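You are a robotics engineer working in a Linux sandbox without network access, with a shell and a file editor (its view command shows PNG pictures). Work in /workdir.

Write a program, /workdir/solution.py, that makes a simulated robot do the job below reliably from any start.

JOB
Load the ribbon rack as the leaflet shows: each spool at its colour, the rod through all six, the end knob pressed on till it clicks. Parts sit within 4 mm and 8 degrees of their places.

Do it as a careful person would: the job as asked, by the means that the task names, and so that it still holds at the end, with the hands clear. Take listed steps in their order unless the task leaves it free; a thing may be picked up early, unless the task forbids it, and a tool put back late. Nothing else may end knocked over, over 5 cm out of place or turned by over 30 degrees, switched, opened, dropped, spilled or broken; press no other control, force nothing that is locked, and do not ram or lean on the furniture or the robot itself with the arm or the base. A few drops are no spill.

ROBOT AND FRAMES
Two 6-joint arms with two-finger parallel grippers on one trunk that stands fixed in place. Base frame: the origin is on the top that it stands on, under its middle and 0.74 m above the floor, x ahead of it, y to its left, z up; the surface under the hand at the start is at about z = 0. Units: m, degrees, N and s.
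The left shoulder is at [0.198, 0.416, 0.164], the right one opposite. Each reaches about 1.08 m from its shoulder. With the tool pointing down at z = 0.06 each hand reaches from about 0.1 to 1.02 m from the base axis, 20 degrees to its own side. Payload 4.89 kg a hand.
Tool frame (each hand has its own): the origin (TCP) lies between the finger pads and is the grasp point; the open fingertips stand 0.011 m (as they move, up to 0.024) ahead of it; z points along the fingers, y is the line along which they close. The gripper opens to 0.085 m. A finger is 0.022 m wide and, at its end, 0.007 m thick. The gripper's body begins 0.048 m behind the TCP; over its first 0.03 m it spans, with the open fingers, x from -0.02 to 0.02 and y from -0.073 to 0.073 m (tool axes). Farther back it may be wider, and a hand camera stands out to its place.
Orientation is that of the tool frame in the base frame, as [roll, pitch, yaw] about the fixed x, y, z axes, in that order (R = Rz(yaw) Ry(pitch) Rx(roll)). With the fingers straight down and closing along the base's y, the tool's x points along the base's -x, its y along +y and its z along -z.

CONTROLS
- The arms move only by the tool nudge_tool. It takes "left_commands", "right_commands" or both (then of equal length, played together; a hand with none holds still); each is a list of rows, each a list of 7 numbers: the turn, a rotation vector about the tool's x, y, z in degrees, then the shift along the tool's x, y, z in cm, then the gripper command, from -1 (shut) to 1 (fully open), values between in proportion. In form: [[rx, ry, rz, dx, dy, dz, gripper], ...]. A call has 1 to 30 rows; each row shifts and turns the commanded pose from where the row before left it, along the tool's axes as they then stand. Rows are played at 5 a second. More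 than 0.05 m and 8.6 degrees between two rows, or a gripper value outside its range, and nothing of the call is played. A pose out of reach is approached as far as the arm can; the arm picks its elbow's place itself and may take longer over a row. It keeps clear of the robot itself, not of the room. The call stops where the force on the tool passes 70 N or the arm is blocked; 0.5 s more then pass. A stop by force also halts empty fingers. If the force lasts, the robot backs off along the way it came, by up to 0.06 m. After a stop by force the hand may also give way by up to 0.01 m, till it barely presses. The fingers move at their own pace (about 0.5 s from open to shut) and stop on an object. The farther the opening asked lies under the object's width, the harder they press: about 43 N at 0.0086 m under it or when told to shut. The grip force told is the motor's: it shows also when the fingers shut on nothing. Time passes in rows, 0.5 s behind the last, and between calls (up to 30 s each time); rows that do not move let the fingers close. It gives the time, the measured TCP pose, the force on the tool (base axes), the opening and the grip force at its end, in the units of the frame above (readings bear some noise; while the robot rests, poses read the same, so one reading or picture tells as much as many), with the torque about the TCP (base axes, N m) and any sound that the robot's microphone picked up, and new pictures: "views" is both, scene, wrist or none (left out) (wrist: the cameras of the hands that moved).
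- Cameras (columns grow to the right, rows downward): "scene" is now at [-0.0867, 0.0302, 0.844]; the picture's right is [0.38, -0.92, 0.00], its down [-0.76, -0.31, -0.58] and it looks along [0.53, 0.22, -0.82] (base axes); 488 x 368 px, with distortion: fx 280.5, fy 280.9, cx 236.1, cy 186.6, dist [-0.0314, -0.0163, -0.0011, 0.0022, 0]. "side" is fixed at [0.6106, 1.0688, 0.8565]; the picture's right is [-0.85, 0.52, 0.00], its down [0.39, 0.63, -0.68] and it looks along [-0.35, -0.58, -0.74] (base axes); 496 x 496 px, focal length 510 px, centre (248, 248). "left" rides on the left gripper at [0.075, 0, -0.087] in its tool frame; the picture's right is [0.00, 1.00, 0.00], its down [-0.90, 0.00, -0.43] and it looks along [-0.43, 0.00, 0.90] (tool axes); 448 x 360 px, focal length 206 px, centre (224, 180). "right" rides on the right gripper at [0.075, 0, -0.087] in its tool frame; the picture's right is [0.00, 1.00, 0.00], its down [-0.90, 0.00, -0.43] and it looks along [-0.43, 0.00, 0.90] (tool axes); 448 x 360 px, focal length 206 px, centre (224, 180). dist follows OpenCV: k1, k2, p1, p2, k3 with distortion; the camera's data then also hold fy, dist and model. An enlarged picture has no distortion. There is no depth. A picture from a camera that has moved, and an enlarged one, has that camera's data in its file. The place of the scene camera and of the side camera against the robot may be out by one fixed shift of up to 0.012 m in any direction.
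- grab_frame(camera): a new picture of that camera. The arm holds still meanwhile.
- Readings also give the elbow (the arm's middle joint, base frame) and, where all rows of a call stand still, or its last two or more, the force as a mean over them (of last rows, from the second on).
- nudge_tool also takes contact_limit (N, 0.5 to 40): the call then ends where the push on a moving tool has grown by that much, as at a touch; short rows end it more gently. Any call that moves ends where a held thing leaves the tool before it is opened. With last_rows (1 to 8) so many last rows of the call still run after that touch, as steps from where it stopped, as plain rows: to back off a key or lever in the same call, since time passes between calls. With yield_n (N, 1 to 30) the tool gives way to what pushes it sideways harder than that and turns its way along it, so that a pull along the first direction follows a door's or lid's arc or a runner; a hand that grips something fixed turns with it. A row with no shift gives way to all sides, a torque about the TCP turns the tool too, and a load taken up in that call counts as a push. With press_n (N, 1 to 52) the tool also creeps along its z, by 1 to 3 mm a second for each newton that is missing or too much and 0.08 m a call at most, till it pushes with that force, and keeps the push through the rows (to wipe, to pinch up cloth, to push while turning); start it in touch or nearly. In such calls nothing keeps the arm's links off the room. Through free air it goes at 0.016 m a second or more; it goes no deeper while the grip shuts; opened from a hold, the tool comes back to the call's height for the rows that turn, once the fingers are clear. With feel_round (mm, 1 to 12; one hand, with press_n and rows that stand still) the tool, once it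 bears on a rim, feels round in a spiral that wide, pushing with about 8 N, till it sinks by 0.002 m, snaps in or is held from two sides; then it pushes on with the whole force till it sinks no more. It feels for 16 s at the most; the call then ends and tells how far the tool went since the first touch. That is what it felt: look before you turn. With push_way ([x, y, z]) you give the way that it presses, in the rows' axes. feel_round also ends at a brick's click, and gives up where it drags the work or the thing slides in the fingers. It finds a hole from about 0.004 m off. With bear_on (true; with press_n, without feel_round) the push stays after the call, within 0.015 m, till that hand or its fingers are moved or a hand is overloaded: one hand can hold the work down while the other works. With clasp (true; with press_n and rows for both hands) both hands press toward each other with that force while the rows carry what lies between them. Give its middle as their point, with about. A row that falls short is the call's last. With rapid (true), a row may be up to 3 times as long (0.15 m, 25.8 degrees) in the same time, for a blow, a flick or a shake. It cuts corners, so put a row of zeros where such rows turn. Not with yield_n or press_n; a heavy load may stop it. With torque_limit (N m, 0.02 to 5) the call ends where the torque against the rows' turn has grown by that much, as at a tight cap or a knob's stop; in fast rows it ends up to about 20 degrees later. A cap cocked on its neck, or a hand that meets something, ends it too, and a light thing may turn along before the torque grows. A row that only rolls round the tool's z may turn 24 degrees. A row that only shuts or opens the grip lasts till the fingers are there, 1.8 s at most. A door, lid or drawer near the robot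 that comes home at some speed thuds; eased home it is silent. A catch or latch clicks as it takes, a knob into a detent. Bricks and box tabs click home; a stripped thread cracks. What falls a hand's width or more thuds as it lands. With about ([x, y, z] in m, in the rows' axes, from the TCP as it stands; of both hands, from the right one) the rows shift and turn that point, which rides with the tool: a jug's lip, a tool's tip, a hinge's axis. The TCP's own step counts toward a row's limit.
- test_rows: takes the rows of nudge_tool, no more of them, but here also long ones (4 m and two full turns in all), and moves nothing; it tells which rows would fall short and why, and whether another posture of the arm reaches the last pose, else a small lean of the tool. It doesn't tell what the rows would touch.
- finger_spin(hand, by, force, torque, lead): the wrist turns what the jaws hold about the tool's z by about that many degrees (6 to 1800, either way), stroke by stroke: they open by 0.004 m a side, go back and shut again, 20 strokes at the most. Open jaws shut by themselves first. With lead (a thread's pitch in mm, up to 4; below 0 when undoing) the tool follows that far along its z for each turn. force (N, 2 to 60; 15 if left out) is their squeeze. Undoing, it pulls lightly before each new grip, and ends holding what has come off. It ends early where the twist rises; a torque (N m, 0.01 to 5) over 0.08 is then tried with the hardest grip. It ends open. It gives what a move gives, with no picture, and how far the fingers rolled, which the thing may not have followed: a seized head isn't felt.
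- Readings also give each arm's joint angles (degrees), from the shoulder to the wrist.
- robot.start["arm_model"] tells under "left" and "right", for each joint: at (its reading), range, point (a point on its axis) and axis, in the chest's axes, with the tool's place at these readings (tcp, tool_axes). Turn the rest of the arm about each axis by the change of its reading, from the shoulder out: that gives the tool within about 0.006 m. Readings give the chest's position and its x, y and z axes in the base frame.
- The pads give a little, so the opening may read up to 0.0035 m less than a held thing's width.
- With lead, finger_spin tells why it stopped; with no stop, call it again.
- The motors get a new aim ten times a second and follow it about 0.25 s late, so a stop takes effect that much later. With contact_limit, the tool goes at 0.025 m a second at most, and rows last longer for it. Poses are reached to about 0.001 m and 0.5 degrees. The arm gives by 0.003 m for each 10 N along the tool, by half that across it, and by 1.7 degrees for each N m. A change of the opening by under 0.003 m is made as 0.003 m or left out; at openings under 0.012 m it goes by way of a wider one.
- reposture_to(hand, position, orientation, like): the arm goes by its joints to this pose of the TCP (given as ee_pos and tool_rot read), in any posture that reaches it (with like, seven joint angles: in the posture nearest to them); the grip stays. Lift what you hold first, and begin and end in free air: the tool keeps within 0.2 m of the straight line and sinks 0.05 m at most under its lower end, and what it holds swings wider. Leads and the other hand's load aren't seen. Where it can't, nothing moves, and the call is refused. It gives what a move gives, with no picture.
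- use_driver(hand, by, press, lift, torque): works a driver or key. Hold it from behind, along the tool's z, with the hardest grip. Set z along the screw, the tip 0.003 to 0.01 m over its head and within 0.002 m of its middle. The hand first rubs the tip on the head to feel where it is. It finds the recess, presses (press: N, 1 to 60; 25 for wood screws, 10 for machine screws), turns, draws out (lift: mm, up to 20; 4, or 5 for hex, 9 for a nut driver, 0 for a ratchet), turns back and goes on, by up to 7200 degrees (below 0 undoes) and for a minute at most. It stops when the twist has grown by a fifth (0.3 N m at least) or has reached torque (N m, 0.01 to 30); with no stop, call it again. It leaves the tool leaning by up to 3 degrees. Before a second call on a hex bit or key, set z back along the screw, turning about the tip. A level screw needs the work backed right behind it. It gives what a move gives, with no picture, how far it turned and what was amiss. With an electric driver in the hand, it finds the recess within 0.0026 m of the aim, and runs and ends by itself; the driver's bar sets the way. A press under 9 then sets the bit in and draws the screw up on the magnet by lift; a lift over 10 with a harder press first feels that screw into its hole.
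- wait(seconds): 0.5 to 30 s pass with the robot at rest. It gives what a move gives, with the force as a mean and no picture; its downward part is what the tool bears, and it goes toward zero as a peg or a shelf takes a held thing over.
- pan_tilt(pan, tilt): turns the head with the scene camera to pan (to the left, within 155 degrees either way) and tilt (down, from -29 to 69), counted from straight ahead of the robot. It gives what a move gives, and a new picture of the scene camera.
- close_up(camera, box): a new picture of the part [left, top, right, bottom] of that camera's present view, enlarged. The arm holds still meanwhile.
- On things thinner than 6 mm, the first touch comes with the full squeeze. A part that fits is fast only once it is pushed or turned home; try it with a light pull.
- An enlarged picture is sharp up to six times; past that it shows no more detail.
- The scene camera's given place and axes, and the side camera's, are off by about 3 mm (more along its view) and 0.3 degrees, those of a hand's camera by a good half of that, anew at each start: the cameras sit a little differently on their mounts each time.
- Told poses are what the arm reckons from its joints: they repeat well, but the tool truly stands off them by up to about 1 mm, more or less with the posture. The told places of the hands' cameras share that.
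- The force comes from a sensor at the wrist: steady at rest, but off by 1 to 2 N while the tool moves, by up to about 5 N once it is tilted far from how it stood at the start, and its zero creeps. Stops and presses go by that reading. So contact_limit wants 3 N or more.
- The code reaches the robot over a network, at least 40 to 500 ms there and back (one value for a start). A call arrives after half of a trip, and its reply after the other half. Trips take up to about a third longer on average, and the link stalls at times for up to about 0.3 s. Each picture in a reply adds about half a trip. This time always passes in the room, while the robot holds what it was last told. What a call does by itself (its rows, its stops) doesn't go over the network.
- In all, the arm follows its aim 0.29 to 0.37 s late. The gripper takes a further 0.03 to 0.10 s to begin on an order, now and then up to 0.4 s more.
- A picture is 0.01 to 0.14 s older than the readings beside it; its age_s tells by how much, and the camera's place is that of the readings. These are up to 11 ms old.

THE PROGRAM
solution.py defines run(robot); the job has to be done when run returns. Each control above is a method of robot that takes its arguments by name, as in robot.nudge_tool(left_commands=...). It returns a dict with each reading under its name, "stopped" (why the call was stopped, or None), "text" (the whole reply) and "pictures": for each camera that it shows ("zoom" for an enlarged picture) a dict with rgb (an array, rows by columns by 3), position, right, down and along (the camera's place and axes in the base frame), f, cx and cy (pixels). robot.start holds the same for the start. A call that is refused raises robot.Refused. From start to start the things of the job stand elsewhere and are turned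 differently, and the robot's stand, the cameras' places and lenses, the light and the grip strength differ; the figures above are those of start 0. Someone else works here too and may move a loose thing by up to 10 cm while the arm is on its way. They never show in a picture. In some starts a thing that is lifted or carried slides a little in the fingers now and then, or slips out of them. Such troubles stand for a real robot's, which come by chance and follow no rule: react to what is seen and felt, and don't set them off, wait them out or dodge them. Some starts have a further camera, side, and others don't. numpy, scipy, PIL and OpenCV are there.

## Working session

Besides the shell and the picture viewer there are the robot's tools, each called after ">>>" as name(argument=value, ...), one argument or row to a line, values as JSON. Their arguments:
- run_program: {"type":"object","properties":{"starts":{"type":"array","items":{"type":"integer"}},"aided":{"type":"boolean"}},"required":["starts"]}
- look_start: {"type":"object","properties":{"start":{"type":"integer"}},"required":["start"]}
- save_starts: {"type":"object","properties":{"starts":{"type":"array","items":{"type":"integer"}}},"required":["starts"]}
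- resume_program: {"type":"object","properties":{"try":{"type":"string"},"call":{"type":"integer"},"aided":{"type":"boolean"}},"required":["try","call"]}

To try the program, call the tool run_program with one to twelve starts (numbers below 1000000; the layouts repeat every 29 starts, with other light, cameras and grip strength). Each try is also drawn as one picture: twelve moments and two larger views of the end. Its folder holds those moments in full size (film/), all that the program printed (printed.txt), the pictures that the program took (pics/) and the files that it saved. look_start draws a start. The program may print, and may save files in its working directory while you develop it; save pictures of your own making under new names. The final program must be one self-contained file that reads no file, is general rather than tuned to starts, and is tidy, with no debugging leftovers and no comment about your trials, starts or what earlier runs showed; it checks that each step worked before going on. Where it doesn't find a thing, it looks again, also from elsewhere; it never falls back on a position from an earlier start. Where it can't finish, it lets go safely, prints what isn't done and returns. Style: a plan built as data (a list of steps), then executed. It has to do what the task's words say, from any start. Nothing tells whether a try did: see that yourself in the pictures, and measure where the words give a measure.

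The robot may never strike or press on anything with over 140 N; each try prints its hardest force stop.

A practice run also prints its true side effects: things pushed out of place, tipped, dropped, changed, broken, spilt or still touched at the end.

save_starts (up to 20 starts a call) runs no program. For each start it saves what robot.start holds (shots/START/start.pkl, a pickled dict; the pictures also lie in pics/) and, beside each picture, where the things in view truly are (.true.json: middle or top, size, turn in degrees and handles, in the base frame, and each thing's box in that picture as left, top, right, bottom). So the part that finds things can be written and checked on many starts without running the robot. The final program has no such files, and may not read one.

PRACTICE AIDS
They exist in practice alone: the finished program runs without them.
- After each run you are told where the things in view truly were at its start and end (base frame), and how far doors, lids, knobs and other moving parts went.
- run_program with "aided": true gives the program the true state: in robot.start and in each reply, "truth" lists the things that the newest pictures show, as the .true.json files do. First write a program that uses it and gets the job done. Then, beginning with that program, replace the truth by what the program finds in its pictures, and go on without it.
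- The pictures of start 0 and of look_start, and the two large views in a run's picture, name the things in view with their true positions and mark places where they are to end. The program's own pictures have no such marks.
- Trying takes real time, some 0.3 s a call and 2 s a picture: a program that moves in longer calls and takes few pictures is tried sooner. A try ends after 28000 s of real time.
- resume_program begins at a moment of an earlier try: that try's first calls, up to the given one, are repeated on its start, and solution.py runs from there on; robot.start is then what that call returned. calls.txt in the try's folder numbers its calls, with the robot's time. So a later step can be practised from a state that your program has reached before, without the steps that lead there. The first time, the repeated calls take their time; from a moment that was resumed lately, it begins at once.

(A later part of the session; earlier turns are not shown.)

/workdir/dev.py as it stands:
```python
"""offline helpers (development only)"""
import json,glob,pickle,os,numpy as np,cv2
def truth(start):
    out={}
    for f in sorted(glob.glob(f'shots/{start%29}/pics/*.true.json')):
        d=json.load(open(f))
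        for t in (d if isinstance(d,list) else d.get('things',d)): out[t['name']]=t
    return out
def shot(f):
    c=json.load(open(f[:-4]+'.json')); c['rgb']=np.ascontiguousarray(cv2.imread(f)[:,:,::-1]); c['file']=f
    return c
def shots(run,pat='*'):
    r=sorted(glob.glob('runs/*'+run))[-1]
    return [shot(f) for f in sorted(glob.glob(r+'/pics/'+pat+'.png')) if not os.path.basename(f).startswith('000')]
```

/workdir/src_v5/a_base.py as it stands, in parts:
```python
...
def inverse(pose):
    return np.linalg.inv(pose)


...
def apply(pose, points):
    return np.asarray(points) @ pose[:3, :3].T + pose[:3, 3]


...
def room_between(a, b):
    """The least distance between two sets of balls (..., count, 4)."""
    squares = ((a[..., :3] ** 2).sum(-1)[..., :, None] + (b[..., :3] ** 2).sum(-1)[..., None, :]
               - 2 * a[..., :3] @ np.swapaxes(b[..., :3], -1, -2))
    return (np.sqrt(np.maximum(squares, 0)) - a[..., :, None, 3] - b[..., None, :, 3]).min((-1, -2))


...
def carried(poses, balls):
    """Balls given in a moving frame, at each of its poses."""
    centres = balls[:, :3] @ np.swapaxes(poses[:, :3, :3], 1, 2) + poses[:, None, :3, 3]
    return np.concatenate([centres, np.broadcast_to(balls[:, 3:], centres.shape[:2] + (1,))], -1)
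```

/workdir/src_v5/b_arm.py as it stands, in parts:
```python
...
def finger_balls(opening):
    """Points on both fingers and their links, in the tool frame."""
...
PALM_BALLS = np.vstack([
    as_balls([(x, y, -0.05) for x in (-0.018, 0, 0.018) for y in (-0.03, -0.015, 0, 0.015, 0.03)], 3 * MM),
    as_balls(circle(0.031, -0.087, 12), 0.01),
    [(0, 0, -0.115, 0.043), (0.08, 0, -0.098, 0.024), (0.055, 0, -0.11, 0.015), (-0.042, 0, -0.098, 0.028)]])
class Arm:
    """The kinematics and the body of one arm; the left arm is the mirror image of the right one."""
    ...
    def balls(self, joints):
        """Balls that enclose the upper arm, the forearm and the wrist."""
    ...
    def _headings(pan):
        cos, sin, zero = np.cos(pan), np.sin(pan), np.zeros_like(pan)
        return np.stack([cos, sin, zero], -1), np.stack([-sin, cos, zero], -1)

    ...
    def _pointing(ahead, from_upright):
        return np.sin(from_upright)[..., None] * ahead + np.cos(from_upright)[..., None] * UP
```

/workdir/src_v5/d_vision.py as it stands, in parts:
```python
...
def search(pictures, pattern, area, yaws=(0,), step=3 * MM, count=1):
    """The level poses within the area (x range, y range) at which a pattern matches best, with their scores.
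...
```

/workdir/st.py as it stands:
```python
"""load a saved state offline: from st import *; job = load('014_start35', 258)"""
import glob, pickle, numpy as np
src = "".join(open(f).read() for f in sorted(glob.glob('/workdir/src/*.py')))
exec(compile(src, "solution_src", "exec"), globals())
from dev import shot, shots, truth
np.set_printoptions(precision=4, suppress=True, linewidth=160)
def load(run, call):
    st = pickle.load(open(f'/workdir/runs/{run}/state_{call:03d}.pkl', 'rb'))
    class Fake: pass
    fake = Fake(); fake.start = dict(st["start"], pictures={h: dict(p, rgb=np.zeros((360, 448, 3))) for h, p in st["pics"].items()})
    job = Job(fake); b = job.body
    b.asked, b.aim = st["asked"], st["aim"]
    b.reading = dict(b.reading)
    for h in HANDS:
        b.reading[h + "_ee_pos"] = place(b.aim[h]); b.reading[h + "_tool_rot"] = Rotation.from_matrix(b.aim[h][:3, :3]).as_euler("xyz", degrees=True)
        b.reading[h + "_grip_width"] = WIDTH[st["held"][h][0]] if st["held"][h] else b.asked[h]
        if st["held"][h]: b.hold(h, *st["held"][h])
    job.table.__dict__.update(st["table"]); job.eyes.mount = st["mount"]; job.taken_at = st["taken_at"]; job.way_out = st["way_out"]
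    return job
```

```bash
cd /workdir && cat > /tmp/s2.py <<'E'
from st import *
import pickle, re
out,start=pickle.load(open('runs/044_start18/self.pkl','rb'))
arm=Arm('left',start)
import collections
print(collections.Counter(re.sub(r'[\d.]+','#',(re.search(r'\(row \d+: ([^;]*)',t) or [0,t[:60]])[1]) for _,t in out))
B=[]
for qs,t in out:
    m=re.search(r'\(row (\d+): the arm would meet',t)
    if m:
        i=int(m[1])-1
        B.append(((qs[i]+qs[max(i-1,0)])/2,i))
Q=np.array([q for q,_ in B]); I=np.array([i for _,i in B])
np.save('/tmp/Q.npy',Q)
poses=arm.poses(Q); up,fo,wr=arm.balls(Q)
held=carried(poses,np.vstack([PALM_BALLS,finger_balls(0.085)]))
R=dict(held_col=room_between(held,arm.column),wr_col=room_between(wr,arm.column),held_up=room_between(held,up),wr_up=room_between(wr,up),held_fore=room_between(held,fo))
M=np.array(list(R.values())); k=M.argmin(0); m=M.min(0)*1000
for j,n in enumerate(R):
    s=m[k==j]
    if len(s): print(n,len(s),np.percentile(s,[0,10,50,90,97,100]).round(1))
print('early',(I<10).sum())
# where are the worst ones, in the upper arm's frame (ahead-of-arm, aside, along-arm)
for j in np.argsort(-m)[:25]:
    q=Q[j]; ahead,aside=arm._headings(np.radians(q[0])); al=arm._pointing(ahead,np.radians(q[1])); ac=np.cross(aside,al)
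    end=np.vstack([held[j],wr[j]])
    d=np.linalg.norm(end[:,None,:3]-up[j][None,:,:3],axis=-1)-end[:,None,3]-up[j][None,:,3]
    a,b=np.unravel_index(d.argmin(),d.shape); p=(end[a,:3]-arm.base)*arm.mirror
    print(round(m[j],1),list(R)[k[j]],I[j],'ball',a,'r',end[a,3],'at',(np.array([p@ac,p@aside,p@al])*1000).round(0),'tool',(apply(inverse(poses[j]),end[a,:3])*1000).round(0))
E
PYTHONPATH=.:/tmp:$PYTHONPATH python3 /tmp/s2.py
```

```text
Counter({"the arm would meet the robot's body": 424, 'every row is in reach': 26})
held_col 135 [-20.2   2.4  11.5  23.7  29.2  31.7]
held_up 276 [-9.6  5.4 14.5 20.7 22.9 26.8]
held_fore 13 [-13.9  -7.    0.3  16.   20.1  21.5]
early 0
31.7 held_col 15 ball 28 r 0.024 at [161. 150.  -4.] tool [ 80.  -0. -98.]
30.6 held_col 15 ball 28 r 0.024 at [141. 129.  11.] tool [ 80.   0. -98.]
30.2 held_col 16 ball 28 r 0.024 at [128.  84.   1.] tool [ 80.   0. -98.]
29.8 held_col 15 ball 96 r 0.0 at [110.  99. -40.] tool [ 15.  73. -31.]
29.2 held_col 16 ball 28 r 0.024 at [149.  98.  28.] tool [ 80.   0. -98.]
29.1 held_col 16 ball 96 r 0.0 at [106.  55. -39.] tool [ 15.  72. -31.]
29.1 held_col 20 ball 95 r 0.0 at [128.  76. -35.] tool [ 15. -72. -31.]
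29.1 held_col 16 ball 91 r 0.0 at [ 97.  69. -58.] tool [-15. -73. -31.]
28.5 held_col 16 ball 91 r 0.0 at [116.  91. -39.] tool [-15. -72. -31.]
28.3 held_col 16 ball 28 r 0.024 at [142. 129. -19.] tool [ 80.   0. -98.]
26.8 held_up 15 ball 37 r 0.0 at [ 64. 135. -61.] tool [-11. -49.  11.]
26.8 held_col 21 ball 30 r 0.028 at [141.  54. -21.] tool [-42.   0. -98.]
26.2 held_up 17 ball 96 r 0.0 at [ 85. 133. -21.] tool [ 15.  73. -31.]
25.7 held_col 14 ball 96 r 0.0 at [ 80.  80. -45.] tool [ 15.  72. -31.]
25.6 held_up 18 ball 95 r 0.0 at [ 65. 172. -59.] tool [ 15. -73. -31.]
25.4 held_up 19 ball 41 r 0.0 at [ 63. 114. -63.] tool [ 11. -49.  11.]
25.3 held_up 17 ball 42 r 0.0 at [ 60. 123. -64.] tool [11. 49. 11.]
25.3 held_col 17 ball 41 r 0.0 at [ 90.  40. -89.] tool [ 11. -49.  11.]
25.1 held_up 17 ball 41 r 0.0 at [ 63. 127. -60.] tool [ 11. -49.  11.]
24.5 held_col 18 ball 96 r 0.0 at [135.  45. -37.] tool [ 15.  73. -31.]
24.3 held_up 17 ball 42 r 0.0 at [ 70. 134. -50.] tool [11. 50. 11.]
23.1 held_up 17 ball 42 r 0.0 at [ 62. 140. -60.] tool [11. 50. 11.]
23.0 held_up 17 ball 37 r 0.0 at [ 79. 132.  36.] tool [-11. -50.  11.]
22.9 held_up 17 ball 37 r 0.0 at [ 70. 148. -50.] tool [-11. -50.  11.]
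22.9 held_up 18 ball 42 r 0.0 at [ 74. 134. -41.] tool [11. 49. 11.]
```

```bash
cd /workdir && sed -n 20,75p src/a_base.py && sed -n 210,269p src/a_base.py && sed -n 1,84p src/f_table.py && cat ed.py && ls runs/039_start429/*.pkl | tr '\n' ' ' | sed 's/runs.039_start429.//g'
```

```text
HANDS = ("left", "right")
OTHER = {"left": "right", "right": "left"}
COLOURS = ("red", "orange", "yellow", "green", "blue", "purple")

# The ranges of hue, saturation and brightness (the board's grey is 1) of each tint.
TINTS = {
    "red": ((340, 370), (0.35, 2), (0.08, 9)), "orange": ((11, 29), (0.53, 2), (0.15, 9)),
    "yellow": ((40, 72), (0.33, 2), (0.15, 9)), "green": ((90, 170), (0.2, 2), (0.08, 9)),
    "blue": ((195, 243), (0.28, 2), (0.08, 9)), "purple": ((252, 320), (0.2, 2), (0.08, 9)),
    "wood": ((27, 44), (0.24, 2), (0.33, 9)), "brown": ((4, 27), (0.24, 0.76), (0.06, 1.3)),
    "paper": ((-90, 450), (-1, 0.2), (1.25, 9)), "dark": ((-90, 450), (-1, 2), (0.001, 0.65))}

# Where a picture's red is overexposed, the warm tints look yellower and paler.
GLARE_TINTS = {"orange": ((11, 48), (0.47, 2), (0.15, 9)), "yellow": ((48, 80), (0.33, 2), (0.15, 9)),
               "wood": ((27, 64), (0.2, 2), (0.33, 9))}

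# The board's red, green and blue against those of the room's other greys.
BOARD_BLUISHNESS = np.array([0.97, 1.0, 1.05])

# The work board and the leaflet that leans on it.
BOARD_DEPTH, BOARD_WIDTH, BOARD_TOP = 0.52, 0.78, 9 * MM
LEAFLET_WIDTH, LEAFLET_LENGTH, LEAFLET_SLOPE = 0.42, 0.30, 63

# The rack's frame lies on the board under the rod's middle; x runs from red to purple.
SLOT_X = {colour: (i - 2.5) * 32.2 * MM for i, colour in enumerate(COLOURS)}
DOT_Y, DOT_Z, DOT_RADIUS = -42 * MM, 11.6 * MM, 6.9 * MM
PLATE_INNER, PLATE_OUTER, PLATE_TOP, PLATE_HALF_WIDTH = 95 * MM, 107 * MM, 62 * MM, 33 * MM
HOLE_Z, SEAT_Z, DIVIDER_TOP, RAIL_HALF_WIDTH = 44.3 * MM, 41.6 * MM, 30 * MM, 27 * MM

# Round parts have z as their axis. The knob's z points out of its bore, the rod's out of its tip.
SPOOL_RADIUS, SPOOL_HALF, RING_OUTER, RING_INNER = 28 * MM, 13 * MM, 15 * MM, 9 * MM
KNOB_RADIUS, KNOB_HALF = 11 * MM, 11 * MM
KNOB_PROFILE = np.array([(-11, 7), (-7, 11), (10, 11), (11, 10)]) * MM
ROD_RADIUS, ROD_SHAFT, ROD_LENGTH, ROD_CONE, REST_AXIS_Z = 4.75 * MM, 227 * MM, 249 * MM, 9 * MM, 21 * MM

# The width at which each part is gripped, and how far the fingers open for it.
WIDTH = {"rack": 2 * RAIL_HALF_WIDTH, "rod": 2 * ROD_RADIUS, "knob": 2 * KNOB_RADIUS,
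         **dict.fromkeys(COLOURS, 2 * SPOOL_RADIUS)}
OPENING = {"rack": 76 * MM, "rod": 30 * MM, "knob": 46 * MM, **dict.fromkeys(COLOURS, 76 * MM)}

# The gripper and its camera, in the tool frame.
FULL_OPENING, FINGER_HALF = 85 * MM, 11 * MM
CAMERA_PLACE, CLEAR_SIGHT = np.array([0.075, 0.0, -0.087]), np.array([-0.2, 0.0, 0.98])
CLEAR_SLOPES = np.array([(-0.55, -0.9), (0.25, 0.9)])


class Trouble(Exception):
    """A step did not work; the message says what was seen or felt."""


class NoRoom(Trouble):
    """No pose serves for what was to be done."""


def title(name):
    return f"{name} spool" if name in COLOURS else name
    """The box that spans these ranges in the frame of the pose."""
    low, high = np.sort([xs, ys, zs], axis=1).T
    return Solid(pose @ shift(*(low + high) / 2), (high - low) / 2)


def drum(pose, radius, zs):
    """The cylinder about the pose's z that spans this range."""
    return Solid(pose @ shift(z=sum(zs) / 2), (radius, radius, abs(zs[1] - zs[0]) / 2), True)


def solids_of(name, pose):
    """The simple bodies that stand for a part."""
    if name in COLOURS:
        return [drum(pose, SPOOL_RADIUS, (-SPOOL_HALF, SPOOL_HALF))]
    if name == "knob":
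        return [drum(pose, KNOB_RADIUS, (-KNOB_HALF, KNOB_HALF))]
    if name == "rod":
        return [drum(pose, ROD_RADIUS, (-ROD_SHAFT, 0)), drum(pose, KNOB_RADIUS, (-ROD_LENGTH, -ROD_SHAFT))]
    if name == "rest":
        posts = [block(pose, (-0.016, 0.016), (s * 0.07, s * 0.085), (0, 0.022)) for s in (-1, 1)]
        return posts + [block(pose, (-0.016, 0.016), (-0.085, 0.085), (0, 0.005))]
    plates = [block(pose, (s * PLATE_INNER, s * PLATE_OUTER), (-PLATE_HALF_WIDTH, PLATE_HALF_WIDTH),
                    (DOT_Z, PLATE_TOP)) for s in (-1, 1)]
    return plates + [block(pose, (-0.115, 0.115), (-0.051, 0.041), (0, DOT_Z)),
                     block(pose, (-PLATE_INNER, PLATE_INNER), (-RAIL_HALF_WIDTH, RAIL_HALF_WIDTH),
                           (DOT_Z, DIVIDER_TOP))]


def room_around(balls, solids, enough=0.04):
    """For each set of balls (..., count, 4), its least distance from the solids, up to `enough`."""
    flat = balls.reshape(-1, 4)
    room = np.full(len(flat), enough)
    for solid in solids:
        low = np.flatnonzero(flat[:, 2] - flat[:, 3] < solid.pose[2, 3] + solid.extent[2] + enough)
        offset = np.abs(flat[low, :2] - solid.pose[:2, 3]) - solid.extent[:2]
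        near = low[offset.max(1) - flat[low, 3] < enough]
        room[near] = np.minimum(room[near], solid.distance(flat[near, :3]) - flat[near, 3])
    return room.reshape(balls.shape[:-1]).min(-1)


def room_between(a, b):
    """The least distance between two sets of balls (..., count, 4)."""
    squares = ((a[..., :3] ** 2).sum(-1)[..., :, None] + (b[..., :3] ** 2).sum(-1)[..., None, :]
               - 2 * a[..., :3] @ np.swapaxes(b[..., :3], -1, -2))
    return (np.sqrt(np.maximum(squares, 0)) - a[..., :, None, 3] - b[..., None, :, 3]).min((-1, -2))


def as_balls(points, radius=0.0):
    points = np.asarray(points, float)
    return np.concatenate([points, np.full(points.shape[:-1] + (1,), radius)], -1)


def balls_of(name, pose):
    return as_balls(np.vstack([solid.skin() for solid in solids_of(name, pose)]))


def carried(poses, balls):
    """Balls given in a moving frame, at each of its poses."""
    centres = balls[:, :3] @ np.swapaxes(poses[:, :3, :3], 1, 2) + poses[:, None, :3, 3]
    return np.concatenate([centres, np.broadcast_to(balls[:, 3:], centres.shape[:2] + (1,))], -1)


# ---------------------------------------------------------------- what is known of the table

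def seat(colour):
    """A spool's place in the rack's frame."""
    return shift(SLOT_X[colour], 0, SEAT_Z) @ turn(y=90)


def on_rod_axis(x):
    """The pose, in the rack's frame, of a rod that points to the red end and has its tip at x."""
    return shift(x, 0, HOLE_Z) @ turn(y=-90)


ROD_HOME = on_rod_axis(PLATE_OUTER - ROD_SHAFT)
ROD_HEAD = shift(z=KNOB_HALF - ROD_LENGTH)
KNOB_HOME = shift(-PLATE_OUTER - KNOB_HALF, 0, HOLE_Z) @ turn(y=90)


class Table:
    """The board, the leaflet, the loose parts and those that have been fitted to the rack."""

    CLUTTER_TOP, LEAFLET_TOP = 0.08, 0.29

    def __init__(self):
        self.board = self.leaflet = None
        self.loose, self.fitted = {}, {}
        self.surveyed = False

    def pose(self, name):
        if name in self.fitted:
            return self.loose["rack"] @ self.fitted[name]
        if name not in self.loose:
            raise Trouble(f"the {title(name)} is not to be seen")
        return self.loose[name]

    def rod_out(self):
        """How far the rod still has to go in."""
        return place(self.fitted["rod"])[0] - place(ROD_HOME)[0] if "rod" in self.fitted else np.inf

    def floor(self, point, radius):
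        """The height under the middle of a round part, which may lean from the board's edge down to the table."""
        x, y, _ = np.abs(apply(inverse(self.board), point))
        outside = max(0.0, x - BOARD_DEPTH / 2, y - BOARD_WIDTH / 2)
        return BOARD_TOP * radius / (radius + outside) if outside < radius else 0.0

    def area(self, margin):
        """The x range and y range of the board in front of the leaflet, with a margin."""
        x, y, _ = place(self.board)
        return ((x - BOARD_DEPTH / 2 - margin, self.leaflet[0, 3]),
                (y - BOARD_WIDTH / 2 - margin, y + BOARD_WIDTH / 2 + margin))

    def ground(self):
        top = block(np.eye(4), (-2, 2), (-2, 2), (-1, 0))
        if self.board is None:
            return [top]
        return [top, block(self.board, (-BOARD_DEPTH / 2, BOARD_DEPTH / 2), (-BOARD_WIDTH / 2, BOARD_WIDTH / 2),
                           (-1, BOARD_TOP))]

    def fixtures(self):
        """The robot's head on its pole, the leaflet, and whatever may stand behind and beside the board."""
        base = np.eye(4)
        solids = [drum(base, 0.04, (0, 0.8)), drum(shift(-0.04), 0.12, (0.72, 1.0))]
        if self.leaflet is None:
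            return solids + [block(base, (x, 2), (-2, 2), (0, top))
                             for x, top in ((-2, self.CLUTTER_TOP), (0.32, self.LEAFLET_TOP), (0.7, 2))]
        half, (x, y, _) = LEAFLET_WIDTH / 2 + 0.012, place(self.board)
        solids.append(block(base, (x + BOARD_DEPTH / 2, 2), (-2, 2), (0, 2)))
        solids.append(block(raised(self.leaflet, BOARD_TOP) @ turn(y=-LEAFLET_SLOPE), (0, LEAFLET_LENGTH),
                            (-half, half), (-0.2, 3 * MM)))
        across = [apply(inverse(self.board), place(self.pose(name)))[1] for name in COLOURS if name in self.loose]
        for side in (-1, 1):
            clear = max([BOARD_WIDTH / 2 + 0.02] + [side * spool + 0.042 for spool in across])
            solids += [block(self.board, (-0.3, 0.3), (side * clear, side * 2), (0, self.CLUTTER_TOP)),
                       block(base, (0.38, 2), (y + side * 0.55, side * 2), (0, self.LEAFLET_TOP))]
        if not self.surveyed:
            solids.append(block(self.board, (-0.32, 0.3), (-0.45, 0.45), (0, self.CLUTTER_TOP)))
        return solids

    def things(self, without=()):
        """The fixtures and every part but those named."""
        names = [name for name in (*self.loose, *self.fitted) if name not in without]
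        return self.fixtures() + [solid for name in names for solid in solids_of(name, self.pose(name))]

def sub(path, old, new, count=1):
    path = "/workdir/" + path
    s = open(path).read()
    assert old in s, (path, old)
    open(path, "w").write(s.replace(old, new) if count == 0 else s.replace(old, new, count))
state_000.pkl state_006.pkl state_010.pkl state_020.pkl state_033.pkl state_040.pkl state_072.pkl state_103.pkl state_138.pkl state_170.pkl state_200.pkl state_231.pkl state_233.pkl state_258.pkl state_271.pkl state_303.pkl state_306.pkl 
```

```bash
cd /workdir && ./build.sh final && md5sum solution.py solution_v5.py && wc -l src/*.py && cat build.sh && cat src/a_base.py
```

```text
2034 solution.py
ec9a9652715b9eaf6c1b19dabefed017  solution.py
ec9a9652715b9eaf6c1b19dabefed017  solution_v5.py
   269 src/a_base.py
   106 src/b_arm.py
   229 src/c_body.py
   178 src/d_vision.py
   155 src/e_finders.py
   136 src/f_table.py
   257 src/g_planner.py
   250 src/h_hands.py
   413 src/i_job.py
    41 src/j_plan.py
  2034 total
#!/bin/bash
# ./build.sh dev | final
cd /workdir
if [ "$1" = final ]; then cat src/*.py > solution.py; else cat src/*.py devwrap.py $2 > solution.py; fi
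python3 -c "import ast;ast.parse(open('solution.py').read())" && wc -l solution.py
"""Load the ribbon rack: six spools at their colours, the rod through them, the end knob pressed on.

The hand cameras find every part and measure it again right before it is gripped or fitted.
A model of both arms and of the table decides which hand does a step and how it is held.
Poses are 4 x 4 matrices in the base frame; lengths are in metres, angles in degrees.
"""
import collections
import contextlib
import copy
import itertools
import math
import re

import cv2
import numpy as np
from scipy.spatial.transform import Rotation

MM = 0.001
UP = np.array([0.0, 0.0, 1.0])
HANDS = ("left", "right")
OTHER = {"left": "right", "right": "left"}
COLOURS = ("red", "orange", "yellow", "green", "blue", "purple")

# The ranges of hue, saturation and brightness (the board's grey is 1) of each tint.
TINTS = {
    "red": ((340, 370), (0.35, 2), (0.08, 9)), "orange": ((11, 29), (0.53, 2), (0.15, 9)),
    "yellow": ((40, 72), (0.33, 2), (0.15, 9)), "green": ((90, 170), (0.2, 2), (0.08, 9)),
    "blue": ((195, 243), (0.28, 2), (0.08, 9)), "purple": ((252, 320), (0.2, 2), (0.08, 9)),
    "wood": ((27, 44), (0.24, 2), (0.33, 9)), "brown": ((4, 27), (0.24, 0.76), (0.06, 1.3)),
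    "paper": ((-90, 450), (-1, 0.2), (1.25, 9)), "dark": ((-90, 450), (-1, 2), (0.001, 0.65))}

# Where a picture's red is overexposed, the warm tints look yellower and paler.
GLARE_TINTS = {"orange": ((11, 48), (0.47, 2), (0.15, 9)), "yellow": ((48, 80), (0.33, 2), (0.15, 9)),
               "wood": ((27, 64), (0.2, 2), (0.33, 9))}

# The board's red, green and blue against those of the room's other greys.
BOARD_BLUISHNESS = np.array([0.97, 1.0, 1.05])

# The work board and the leaflet that leans on it.
BOARD_DEPTH, BOARD_WIDTH, BOARD_TOP = 0.52, 0.78, 9 * MM
LEAFLET_WIDTH, LEAFLET_LENGTH, LEAFLET_SLOPE = 0.42, 0.30, 63

# The rack's frame lies on the board under the rod's middle; x runs from red to purple.
SLOT_X = {colour: (i - 2.5) * 32.2 * MM for i, colour in enumerate(COLOURS)}
DOT_Y, DOT_Z, DOT_RADIUS = -42 * MM, 11.6 * MM, 6.9 * MM
PLATE_INNER, PLATE_OUTER, PLATE_TOP, PLATE_HALF_WIDTH = 95 * MM, 107 * MM, 62 * MM, 33 * MM
HOLE_Z, SEAT_Z, DIVIDER_TOP, RAIL_HALF_WIDTH = 44.3 * MM, 41.6 * MM, 30 * MM, 27 * MM

# Round parts have z as their axis. The knob's z points out of its bore, the rod's out of its tip.
SPOOL_RADIUS, SPOOL_HALF, RING_OUTER, RING_INNER = 28 * MM, 13 * MM, 15 * MM, 9 * MM
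KNOB_RADIUS, KNOB_HALF = 11 * MM, 11 * MM
KNOB_PROFILE = np.array([(-11, 7), (-7, 11), (10, 11), (11, 10)]) * MM
ROD_RADIUS, ROD_SHAFT, ROD_LENGTH, ROD_CONE, REST_AXIS_Z = 4.75 * MM, 227 * MM, 249 * MM, 9 * MM, 21 * MM

# The width at which each part is gripped, and how far the fingers open for it.
WIDTH = {"rack": 2 * RAIL_HALF_WIDTH, "rod": 2 * ROD_RADIUS, "knob": 2 * KNOB_RADIUS,
         **dict.fromkeys(COLOURS, 2 * SPOOL_RADIUS)}
OPENING = {"rack": 76 * MM, "rod": 30 * MM, "knob": 46 * MM, **dict.fromkeys(COLOURS, 76 * MM)}

# The gripper and its camera, in the tool frame.
FULL_OPENING, FINGER_HALF = 85 * MM, 11 * MM
CAMERA_PLACE, CLEAR_SIGHT = np.array([0.075, 0.0, -0.087]), np.array([-0.2, 0.0, 0.98])
CLEAR_SLOPES = np.array([(-0.55, -0.9), (0.25, 0.9)])


class Trouble(Exception):
    """A step did not work; the message says what was seen or felt."""


class NoRoom(Trouble):
    """No pose serves for what was to be done."""


def title(name):
    return f"{name} spool" if name in COLOURS else name


# ---------------------------------------------------------------- geometry

def unit(v):
    return v / np.linalg.norm(v, axis=-1, keepdims=True)


def shift(x=0.0, y=0.0, z=0.0):
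    pose = np.eye(4)
    pose[:3, 3] = x, y, z
    return pose


def turn(x=0.0, y=0.0, z=0.0):
    """The rotation by a rotation vector given in degrees."""
    pose = np.eye(4)
    pose[:3, :3] = Rotation.from_rotvec([x, y, z], degrees=True).as_matrix()
    return pose


def frame(origin, z, x=None):
    """The pose with this origin and z axis whose x axis lies nearest to x."""
    z = unit(np.asarray(z, float))
    x = np.eye(3)[np.argmin(np.abs(z))] if x is None else np.asarray(x, float)
    x = unit(x - z * (x @ z))
    pose = shift(*origin)
    pose[:3, :3] = np.column_stack([x, np.cross(z, x), z])
    return pose


def level(x, y, z, yaw):
    return shift(x, y, z) @ turn(z=yaw)


def downward(x, y, z, yaw=0.0, lean=0.0):
    """A tool pose that points down; a positive lean brings the camera to the upper side."""
    return level(x, y, z, yaw) @ turn(y=180 + lean)


def inverse(pose):
    return np.linalg.inv(pose)


def place(pose):
    return pose[..., :3, 3]


def axis(pose):
    return pose[..., :3, 2]


def yaw_of(pose):
    return math.degrees(math.atan2(pose[1, 0], pose[0, 0]))


def apply(pose, points):
    return np.asarray(points) @ pose[:3, :3].T + pose[:3, 3]


def raised(pose, height):
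    return shift(z=height) @ pose


def moved(pose, vector):
    return shift(*vector) @ pose


def distance(a, b):
    return float(np.linalg.norm(place(a) - place(b)))


def angle_between(a, b):
    return math.degrees(math.acos(np.clip(unit(a) @ unit(b), -1, 1)))


def rotation_between(a, b):
    """The rotation vector, in degrees and in a's axes, that turns pose a into pose b."""
    return Rotation.from_matrix(a[:3, :3].T @ b[:3, :3]).as_rotvec(degrees=True)


def straight(a, b, step=0.01, swing=5.0):
    """Evenly spaced poses from a (left out) to b."""
    rotation = rotation_between(a, b)
    count = max(1, math.ceil(distance(a, b) / step), math.ceil(np.linalg.norm(rotation) / swing))
    share = np.arange(1, count + 1)[:, None] / count
    poses = np.tile(np.eye(4), (count, 1, 1))
    poses[:, :3, :3] = a[:3, :3] @ Rotation.from_rotvec(share * rotation, degrees=True).as_matrix()
    poses[:, :3, 3] = place(a) + share * (place(b) - place(a))
    return poses


def middle_of(points):
    return (points.min(0) + points.max(0)) / 2


def line(first, last, count):
    return np.linspace(first, last, count)


def circle(radius, z=0.0, count=48):
    angles = np.linspace(0, 2 * np.pi, count, endpoint=False)
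    return np.column_stack([radius * np.cos(angles), radius * np.sin(angles), np.full(count, z)])


class Solid:
    """A box, or a cylinder about its own z, given by its pose and its half sizes."""

    def __init__(self, pose, half, is_round=False):
        self.pose, self.half, self.is_round = pose, np.array(half, float), is_round
        self.extent = np.abs(pose[:3, :3]) @ self.half

    def distance(self, points):
        local = np.abs((points - place(self.pose)) @ self.pose[:3, :3])
        if self.is_round:
            over = np.stack([np.hypot(local[..., 0], local[..., 1]) - self.half[0],
                             local[..., 2] - self.half[2]], -1)
        else:
            over = local - self.half
        return np.linalg.norm(np.maximum(over, 0), axis=-1) + np.minimum(over.max(-1), 0)

    def skin(self, step=0.012):
        """Points spread over the surface."""
        spans = [np.linspace(-h, h, math.ceil(2 * h / step) + 1) for h in self.half]
        if self.is_round:
            count = max(6, math.ceil(2 * np.pi * self.half[0] / step))
            points = np.vstack([circle(self.half[0], z, count) for z in spans[2]])
        else:
            points = np.array(list(itertools.product(*spans)))
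            points = points[np.isclose(np.abs(points), self.half).any(1)]
        return apply(self.pose, points)


def block(pose, xs, ys, zs):
    """The box that spans these ranges in the frame of the pose."""
    low, high = np.sort([xs, ys, zs], axis=1).T
    return Solid(pose @ shift(*(low + high) / 2), (high - low) / 2)


def drum(pose, radius, zs):
    """The cylinder about the pose's z that spans this range."""
    return Solid(pose @ shift(z=sum(zs) / 2), (radius, radius, abs(zs[1] - zs[0]) / 2), True)


def solids_of(name, pose):
    """The simple bodies that stand for a part."""
    if name in COLOURS:
        return [drum(pose, SPOOL_RADIUS, (-SPOOL_HALF, SPOOL_HALF))]
    if name == "knob":
        return [drum(pose, KNOB_RADIUS, (-KNOB_HALF, KNOB_HALF))]
    if name == "rod":
        return [drum(pose, ROD_RADIUS, (-ROD_SHAFT, 0)), drum(pose, KNOB_RADIUS, (-ROD_LENGTH, -ROD_SHAFT))]
    if name == "rest":
        posts = [block(pose, (-0.016, 0.016), (s * 0.07, s * 0.085), (0, 0.022)) for s in (-1, 1)]
        return posts + [block(pose, (-0.016, 0.016), (-0.085, 0.085), (0, 0.005))]
    plates = [block(pose, (s * PLATE_INNER, s * PLATE_OUTER), (-PLATE_HALF_WIDTH, PLATE_HALF_WIDTH),
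                    (DOT_Z, PLATE_TOP)) for s in (-1, 1)]
    return plates + [block(pose, (-0.115, 0.115), (-0.051, 0.041), (0, DOT_Z)),
                     block(pose, (-PLATE_INNER, PLATE_INNER), (-RAIL_HALF_WIDTH, RAIL_HALF_WIDTH),
                           (DOT_Z, DIVIDER_TOP))]


def room_around(balls, solids, enough=0.04):
    """For each set of balls (..., count, 4), its least distance from the solids, up to `enough`."""
    flat = balls.reshape(-1, 4)
    room = np.full(len(flat), enough)
    for solid in solids:
        low = np.flatnonzero(flat[:, 2] - flat[:, 3] < solid.pose[2, 3] + solid.extent[2] + enough)
        offset = np.abs(flat[low, :2] - solid.pose[:2, 3]) - solid.extent[:2]
        near = low[offset.max(1) - flat[low, 3] < enough]
        room[near] = np.minimum(room[near], solid.distance(flat[near, :3]) - flat[near, 3])
    return room.reshape(balls.shape[:-1]).min(-1)


def room_between(a, b):
    """The least distance between two sets of balls (..., count, 4)."""
    squares = ((a[..., :3] ** 2).sum(-1)[..., :, None] + (b[..., :3] ** 2).sum(-1)[..., None, :]
               - 2 * a[..., :3] @ np.swapaxes(b[..., :3], -1, -2))
    return (np.sqrt(np.maximum(squares, 0)) - a[..., :, None, 3] - b[..., None, :, 3]).min((-1, -2))


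def as_balls(points, radius=0.0):
    points = np.asarray(points, float)
    return np.concatenate([points, np.full(points.shape[:-1] + (1,), radius)], -1)


def balls_of(name, pose):
    return as_balls(np.vstack([solid.skin() for solid in solids_of(name, pose)]))


def carried(poses, balls):
    """Balls given in a moving frame, at each of its poses."""
    centres = balls[:, :3] @ np.swapaxes(poses[:, :3, :3], 1, 2) + poses[:, None, :3, 3]
    return np.concatenate([centres, np.broadcast_to(balls[:, 3:], centres.shape[:2] + (1,))], -1)
```

```bash
cd /workdir && cat src/b_arm.py src/c_body.py
```

```text
# ---------------------------------------------------------------- the arms

def fingertip(opening):
    """How far the fingertips stand ahead of the TCP at this opening."""
    return math.sqrt(0.0575 ** 2 - (opening / 2 - 0.0055) ** 2) - 0.033


def finger_balls(opening):
    """Points on both fingers and their links, in the tool frame."""
    tip, inner = fingertip(opening), opening / 2
    pad = [(inner + out, tip - back) for back, thick in ((0, 7 * MM), (0.009, 8 * MM), (0.018, 0.01), (0.028, 0.013))
           for out in (0, thick)]
    links = [(inner + out, tip - back) for out, back in ((0, 0.038), (0.015, 0.036), (0.03, 0.042), (0.031, 0.054))]
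    knuckle = max(inner + 0.031, 0.064)
    links += [(links[-1][0] + (knuckle - links[-1][0]) * s, links[-1][1] + (-0.1 - links[-1][1]) * s)
              for s in (0.25, 0.5, 0.75, 1)]
    points = [(x, side * y, z) for outline, half in ((pad, FINGER_HALF), (links, 0.015))
              for y, z in outline for x in (-half, 0, half) for side in (-1, 1)]
    return as_balls(points)


PALM_BALLS = np.vstack([
    as_balls([(x, y, -0.05) for x in (-0.018, 0, 0.018) for y in (-0.03, -0.015, 0, 0.015, 0.03)], 3 * MM),
    as_balls(circle(0.031, -0.087, 12), 0.01),
    [(0, 0, -0.115, 0.043), (0.08, 0, -0.098, 0.024), (0.055, 0, -0.11, 0.015), (-0.042, 0, -0.098, 0.028)]])


class Arm:
    """The kinematics and the body of one arm; the left arm is the mirror image of the right one."""

    UPPER, FORE, OFFSET, WRIST, TOOL = 0.425, 0.392, 0.134, 0.1, 0.242
    LOW = np.array([-160, -85, 20, -55, 22, -170])
    HIGH = np.array([160, 100, 161, 262, 158, 170])

    def __init__(self, hand, start):
        self.mirror = np.array([1.0, -1.0 if hand == "left" else 1.0, 1.0])
        self.base = np.array(start["arm_model"][hand]["point"][0]) + start["chest position"]
        self.column = as_balls([self.base - UP * drop for drop in (-0.01, 0.04, 0.09, 0.14)], 0.072)

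    def joints(self, poses):
        """The joint angles that reach the poses; not a number where one is out of reach."""
        x, z = poses[..., :3, 0] * self.mirror, axis(poses) * self.mirror
        wrist = (place(poses) - self.base) * self.mirror - self.TOOL * z
        with np.errstate(invalid="ignore"):
            pan = (np.arctan2(wrist[..., 1], wrist[..., 0])
                   - np.arcsin(self.OFFSET / np.hypot(wrist[..., 0], wrist[..., 1])))
            ahead, aside = self._headings(pan)
            pitch = np.arctan2(-z[..., 2], (z * ahead).sum(-1))
            out = (wrist * ahead).sum(-1) - self.WRIST * np.sin(pitch)
            high = wrist[..., 2] - self.WRIST * np.cos(pitch)
            elbow = np.arccos((out ** 2 + high ** 2 - self.UPPER ** 2 - self.FORE ** 2) / (2 * self.UPPER * self.FORE))
        lift = np.arctan2(out, high) - np.arctan2(self.FORE * np.sin(elbow), self.UPPER + self.FORE * np.cos(elbow))
        back = -self._pointing(ahead, pitch)
        roll = np.arctan2((x * np.cross(z, back)).sum(-1), (x * back).sum(-1))
        swing = np.arccos(np.clip((z * aside).sum(-1), -1, 1))
        return np.degrees(np.stack([pan, lift, elbow, lift + elbow + np.pi / 2 - pitch, swing, roll], -1))

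    def slack(self, joints):
        """How many degrees the joints stay inside their ranges."""
        return np.nan_to_num(np.minimum(joints - self.LOW, self.HIGH - joints).min(-1), nan=-360.0)

    def poses(self, joints):
        _, _, _, link, wrist, z = self._chain(joints)
        roll = np.radians(joints[..., 5:])
        x = (-link * np.cos(roll) - np.cross(z, link) * np.sin(roll)) * self.mirror
        poses = np.tile(np.eye(4), joints.shape[:-1] + (1, 1))
        poses[..., :3, 3] = (wrist + self.TOOL * z) * self.mirror + self.base
        z = z * self.mirror
        poses[..., :3, :3] = np.stack([x, np.cross(z, x), z], -1)
        return poses

    def balls(self, joints):
        """Balls that enclose the upper arm, the forearm and the wrist."""
        aside, elbow, end, link, wrist, z = self._chain(joints)
        bend = end + self.OFFSET * aside

        def along(*rods):
            parts = [as_balls((a + (b - a) * s) * self.mirror + self.base, radius)
                     for a, b, radius, count in rods for s in np.linspace(0, 1, count)]
            return np.stack(parts, -2)

        return (along((0.06 * aside, 0.155 * aside, 0.064, 3), (0.138 * aside, elbow + 0.138 * aside, 0.058, 9)),
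                along((elbow, elbow + 0.15 * aside, 0.062, 3), (elbow, end, 0.048, 9)),
                along((end, bend, 0.047, 4), (bend - 0.015 * link, wrist, 0.047, 3),
                      (wrist - 0.015 * z, wrist + 0.1 * z, 0.046, 4)))

    def _chain(self, joints):
        pan, lift, elbow, bend, swing, _ = np.moveaxis(np.radians(joints), -1, 0)
        ahead, aside = self._headings(pan)
        pitch = lift + elbow + np.pi / 2 - bend
        middle = self.UPPER * self._pointing(ahead, lift)
        end = middle + self.FORE * self._pointing(ahead, lift + elbow)
        link = self._pointing(ahead, pitch)
        z = np.sin(swing)[..., None] * self._pointing(ahead, pitch + np.pi / 2) + np.cos(swing)[..., None] * aside
        return aside, middle, end, link, end + self.OFFSET * aside + self.WRIST * link, z

    @staticmethod
    def _headings(pan):
        cos, sin, zero = np.cos(pan), np.sin(pan), np.zeros_like(pan)
        return np.stack([cos, sin, zero], -1), np.stack([-sin, cos, zero], -1)

    @staticmethod
    def _pointing(ahead, from_upright):
        return np.sin(from_upright)[..., None] * ahead + np.cos(from_upright)[..., None] * UP


class Body:
    """Both arms as the robot reports them: what they have room for, and their moves."""

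    ROW_STEP, ROW_SWING, ROW_JOINT = 0.04, 8.0, 10.0
    TRAVEL_ROOM, LINK_MARGIN, UNREACHED = 0.012, 8 * MM, -1.0

    def __init__(self, robot):
        self.robot = robot
        self.reading = robot.start
        self.arms = {hand: Arm(hand, robot.start) for hand in HANDS}
        self.aim = {hand: self.pose(hand) for hand in HANDS}
        self.asked = {hand: FULL_OPENING for hand in HANDS}
        self.held = {hand: None for hand in HANDS}
        self.load = {hand: None for hand in HANDS}
        self.clicked = False

    # What the robot tells.

    def pose(self, hand):
        pose = shift(*self.reading[hand + "_ee_pos"])
        pose[:3, :3] = Rotation.from_euler("xyz", self.reading[hand + "_tool_rot"], degrees=True).as_matrix()
        return pose

    def opening(self, hand):
        return self.reading[hand + "_grip_width"]

    def force(self, hand):
        return np.array(self.reading[hand + "_ft_force"])

    def call(self, control, **arguments):
        try:
            reply = getattr(self.robot, control)(**arguments)
        except self.robot.Refused as refusal:
            raise Trouble(f"{control} was refused: {refusal}") from None
        if "left_ee_pos" in reply:
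            self.reading = reply
        self.clicked |= bool(re.search(r"heard:.*(snap|click)", reply["text"]))
        return reply

    def hold(self, hand, name, pose):
        """Note that the hand holds a part at this pose in its tool frame."""
        self.held[hand], self.load[hand] = (name, pose), balls_of(name, pose)

    def forget(self, hand):
        self.held[hand] = self.load[hand] = None

    def has_slid(self, hand):
        """Whether the fingers have come to hold their part by its very edge."""
        return bool(self.held[hand]) and self.opening(hand) < WIDTH[self.held[hand][0]] - 4 * MM

    def check_grips(self):
        for hand in HANDS:
            name, _ = self.held[hand] or (None, None)
            if name and self.opening(hand) < 4 * MM:
                self.forget(hand)
                raise Trouble(f"the {title(name)} has slipped out of the fingers")

    # Room.

    def outline(self, hand, poses, opening=FULL_OPENING):
        """The balls of the whole arm and hand at each pose."""
        links = self.arms[hand].balls(self.arms[hand].joints(poses))
        return np.concatenate([*links, carried(poses, np.vstack([PALM_BALLS, finger_balls(opening)]))], 1)

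    def standing(self, hand):
        """The balls of the arm and its load as they stand now."""
        poses = self.aim[hand][None]
        parts = [self.outline(hand, poses, self.opening(hand))[0], self.arms[hand].column]
        if self.load[hand] is not None:
            parts.append(carried(poses, self.load[hand])[0])
        return np.vstack(parts)

    def room(self, hand, poses, solids, opening=FULL_OPENING, load=None, others=None, least_slack=0.0):
        """The least clearance of arm, hand and load at each pose; negative where it cannot be taken.

        `others` are the balls of the other arm; left out, only its fixed column counts.
        Forearm and wrist feel no touch, so they keep a margin from the solids.
        """
        arm, poses = self.arms[hand], np.reshape(poses, (-1, 4, 4))
        joints = arm.joints(poses)
        reached = np.flatnonzero(arm.slack(joints) > least_slack)
        room = np.full(len(poses), self.UNREACHED)
        others = self.arms[OTHER[hand]].column if others is None else others
        tool = np.vstack([PALM_BALLS, finger_balls(opening)] + ([] if load is None else [load]))
        for chunk in np.array_split(reached, math.ceil(len(reached) / 150)) if len(reached) else ():
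            upper, fore, wrist = arm.balls(joints[chunk])
            held = carried(poses[chunk], tool)
            end = np.concatenate([wrist, held], 1)
            moving = np.concatenate([upper, fore, end], 1)
            padded = np.concatenate([fore, wrist], 1) + [0, 0, 0, self.LINK_MARGIN]
            room[chunk] = np.min([room_around(np.concatenate([upper, padded, held], 1), solids),
                                  room_between(moving, others), room_between(end, arm.column),
                                  room_between(end, upper), room_between(held, fore)], 0)
        return room

    def strain(self, hand, poses):
        """A cost that grows as the arm nears a joint's end or has to reach far."""
        arm = self.arms[hand]
        joints = arm.joints(poses)
        cost = np.exp(-arm.slack(joints) / 8) + np.exp((40 - joints[..., 2]) / 25) * 0.5
        return np.nan_to_num(cost, nan=9.0)

    # Routes through free air.

    def route(self, hand, goal, solids, others=None):
        """Legs of closely spaced poses that lead to the goal with room to spare, or None."""
        arm, start = self.arms[hand], self.aim[hand]
        least_slack = np.clip(arm.slack(arm.joints(start)) - 1, -20, 0)

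        def room(poses):
            return self.room(hand, poses, solids, self.opening(hand), self.load[hand], others, least_slack)

        def swing(a, b):
            first, last = arm.joints(a), arm.joints(b)
            count = math.ceil(np.nan_to_num(np.abs(last - first).max()) / 1.5) + 2
            return arm.poses(np.linspace(first, last, count)[1:])

        def glide(a, b):
            poses = swing(a, b)
            poses[:, :3, 3] = np.linspace(place(a), place(b), len(poses) + 1)[1:]
            return poses

        def at_height(pose, z):
            return raised(pose, z - pose[2, 3])

        def ways():
            yield from ([way(start, goal)] for way in (glide, swing))
            tops = max(start[2, 3], goal[2, 3]) + np.array([0, 0.03, 0.07, 0.15, 0.3])
            for top, way in itertools.product(tops, (glide, swing)):
                a, b = at_height(start, top), at_height(goal, top)
                yield [straight(start, a), way(a, b), straight(b, goal)]
            random = np.random.default_rng(0)
            for spread in np.linspace(8, 45, 150):
                a, b = (raised(pose, random.uniform(0, 0.15)) for pose in (start, goal))
                via = arm.poses((arm.joints(a) + arm.joints(b)) / 2 + random.normal(0, spread, 6))
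                if np.isfinite(via).all() and room(via)[0] > self.TRAVEL_ROOM:
                    yield [straight(start, a), swing(a, via), swing(via, b), straight(b, goal)]

        here, there = room([start, goal])
        if there <= 0 or here == self.UNREACHED:
            return None
        needed = min(self.TRAVEL_ROOM, here, there) - MM
        for legs in ways():
            poses = np.concatenate([start[None], *legs])
            smooth = np.abs(np.diff(arm.joints(poses), axis=0)).max() < self.ROW_JOINT
            if smooth and room(poses[::4]).min() > needed and room(poses).min() > needed:
                return legs
        return None

    def follow(self, hand, legs):
        """Play a route, with a short rest at each corner. Rows add up, so the aim is then set by the reading."""
        arm, waypoints = self.arms[hand], []
        start = last = self.aim[hand]
        for leg in legs:
            if len(leg) == 1 and distance(last, leg[0]) < 0.1 * MM and np.allclose(last, leg[0], atol=1e-3):
                continue
            for pose, following in zip(leg, leg[1:]):
                if (distance(last, following) > self.ROW_STEP
                        or np.linalg.norm(rotation_between(last, following)) > self.ROW_SWING
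                        or np.abs(arm.joints(following) - arm.joints(last)).max() > self.ROW_JOINT):
                    waypoints.append(pose)
                    last = pose
            last = leg[-1]
            waypoints += [last, last]
        if waypoints:
            self.expect_free(hand, self.play({hand: waypoints[:-1]}), 5 * MM + 0.015 * distance(start, last))
            pose = self.pose(hand)
            self.aim[hand] = pose @ turn(*rotation_between(pose, last) * 0.6)

    # Moves.

    def play(self, waypoints, **options):
        """Send each hand through its waypoints, one a row. Returns why the robot stopped, or None."""
        count = max(len(poses) for poses in waypoints.values())
        for first in range(0, count, 30):
            rows = {}
            for hand, poses in waypoints.items():
                rows[hand + "_commands"] = [self._row(hand, poses[min(i, len(poses) - 1)])
                                            for i in range(first, min(count, first + 30))]
            try:
                stopped = self.call("nudge_tool", **rows, **options)["stopped"]
            except Trouble:
                self.aim.update({hand: self.pose(hand) for hand in waypoints})
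                raise
            if stopped:
                self.aim.update({hand: self.pose(hand) for hand in waypoints})
            self.check_grips()
            if stopped:
                return stopped
        return None

    def _row(self, hand, pose):
        last, self.aim[hand] = self.aim[hand], pose
        step = last[:3, :3].T @ (place(pose) - place(last))
        grip = 2 * self.asked[hand] / FULL_OPENING - 1
        return [float(v) for v in (*rotation_between(last, pose), *step * 100, grip)]

    def expect_free(self, hand, stopped, slack=5 * MM):
        """Raise unless the hand has come to its aim unhindered."""
        if stopped:
            raise Trouble(f"the {hand} hand was stopped on its way: {stopped}")
        pose = self.pose(hand)
        if distance(pose, self.aim[hand]) > slack or np.linalg.norm(rotation_between(pose, self.aim[hand])) > 2.5:
            self.aim[hand] = pose
            raise Trouble(f"the {hand} hand fell short of its aim")

    def slide(self, hand, goal, step=0.025):
        """A straight move through free air."""
        self.expect_free(hand, self.play({hand: straight(self.aim[hand], goal, step, self.ROW_SWING)}))

    def feel(self, hand, goal, limit, step=5 * MM):
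        """A slow straight move that ends at a touch, with the aim left on its line. Returns whether it touched."""
        start = self.aim[hand]
        stopped = self.play({hand: straight(start, goal, step)}, contact_limit=limit)
        if stopped and "force" not in stopped:
            raise Trouble(f"the {hand} hand was stopped on its way: {stopped}")
        if stopped and "line" in stopped:
            path = straight(start, goal, 0.1 * MM)
            self.aim[hand] = path[np.argmin(np.linalg.norm(place(path) - place(self.pose(hand)), axis=1))]
        return bool(stopped)

    def set_opening(self, hand, opening):
        """Open or shut the fingers and return the opening that they reach."""
        if opening != self.asked[hand]:
            self.asked[hand] = opening
            self.play({hand: [self.aim[hand]]})
        return self.opening(hand)
```

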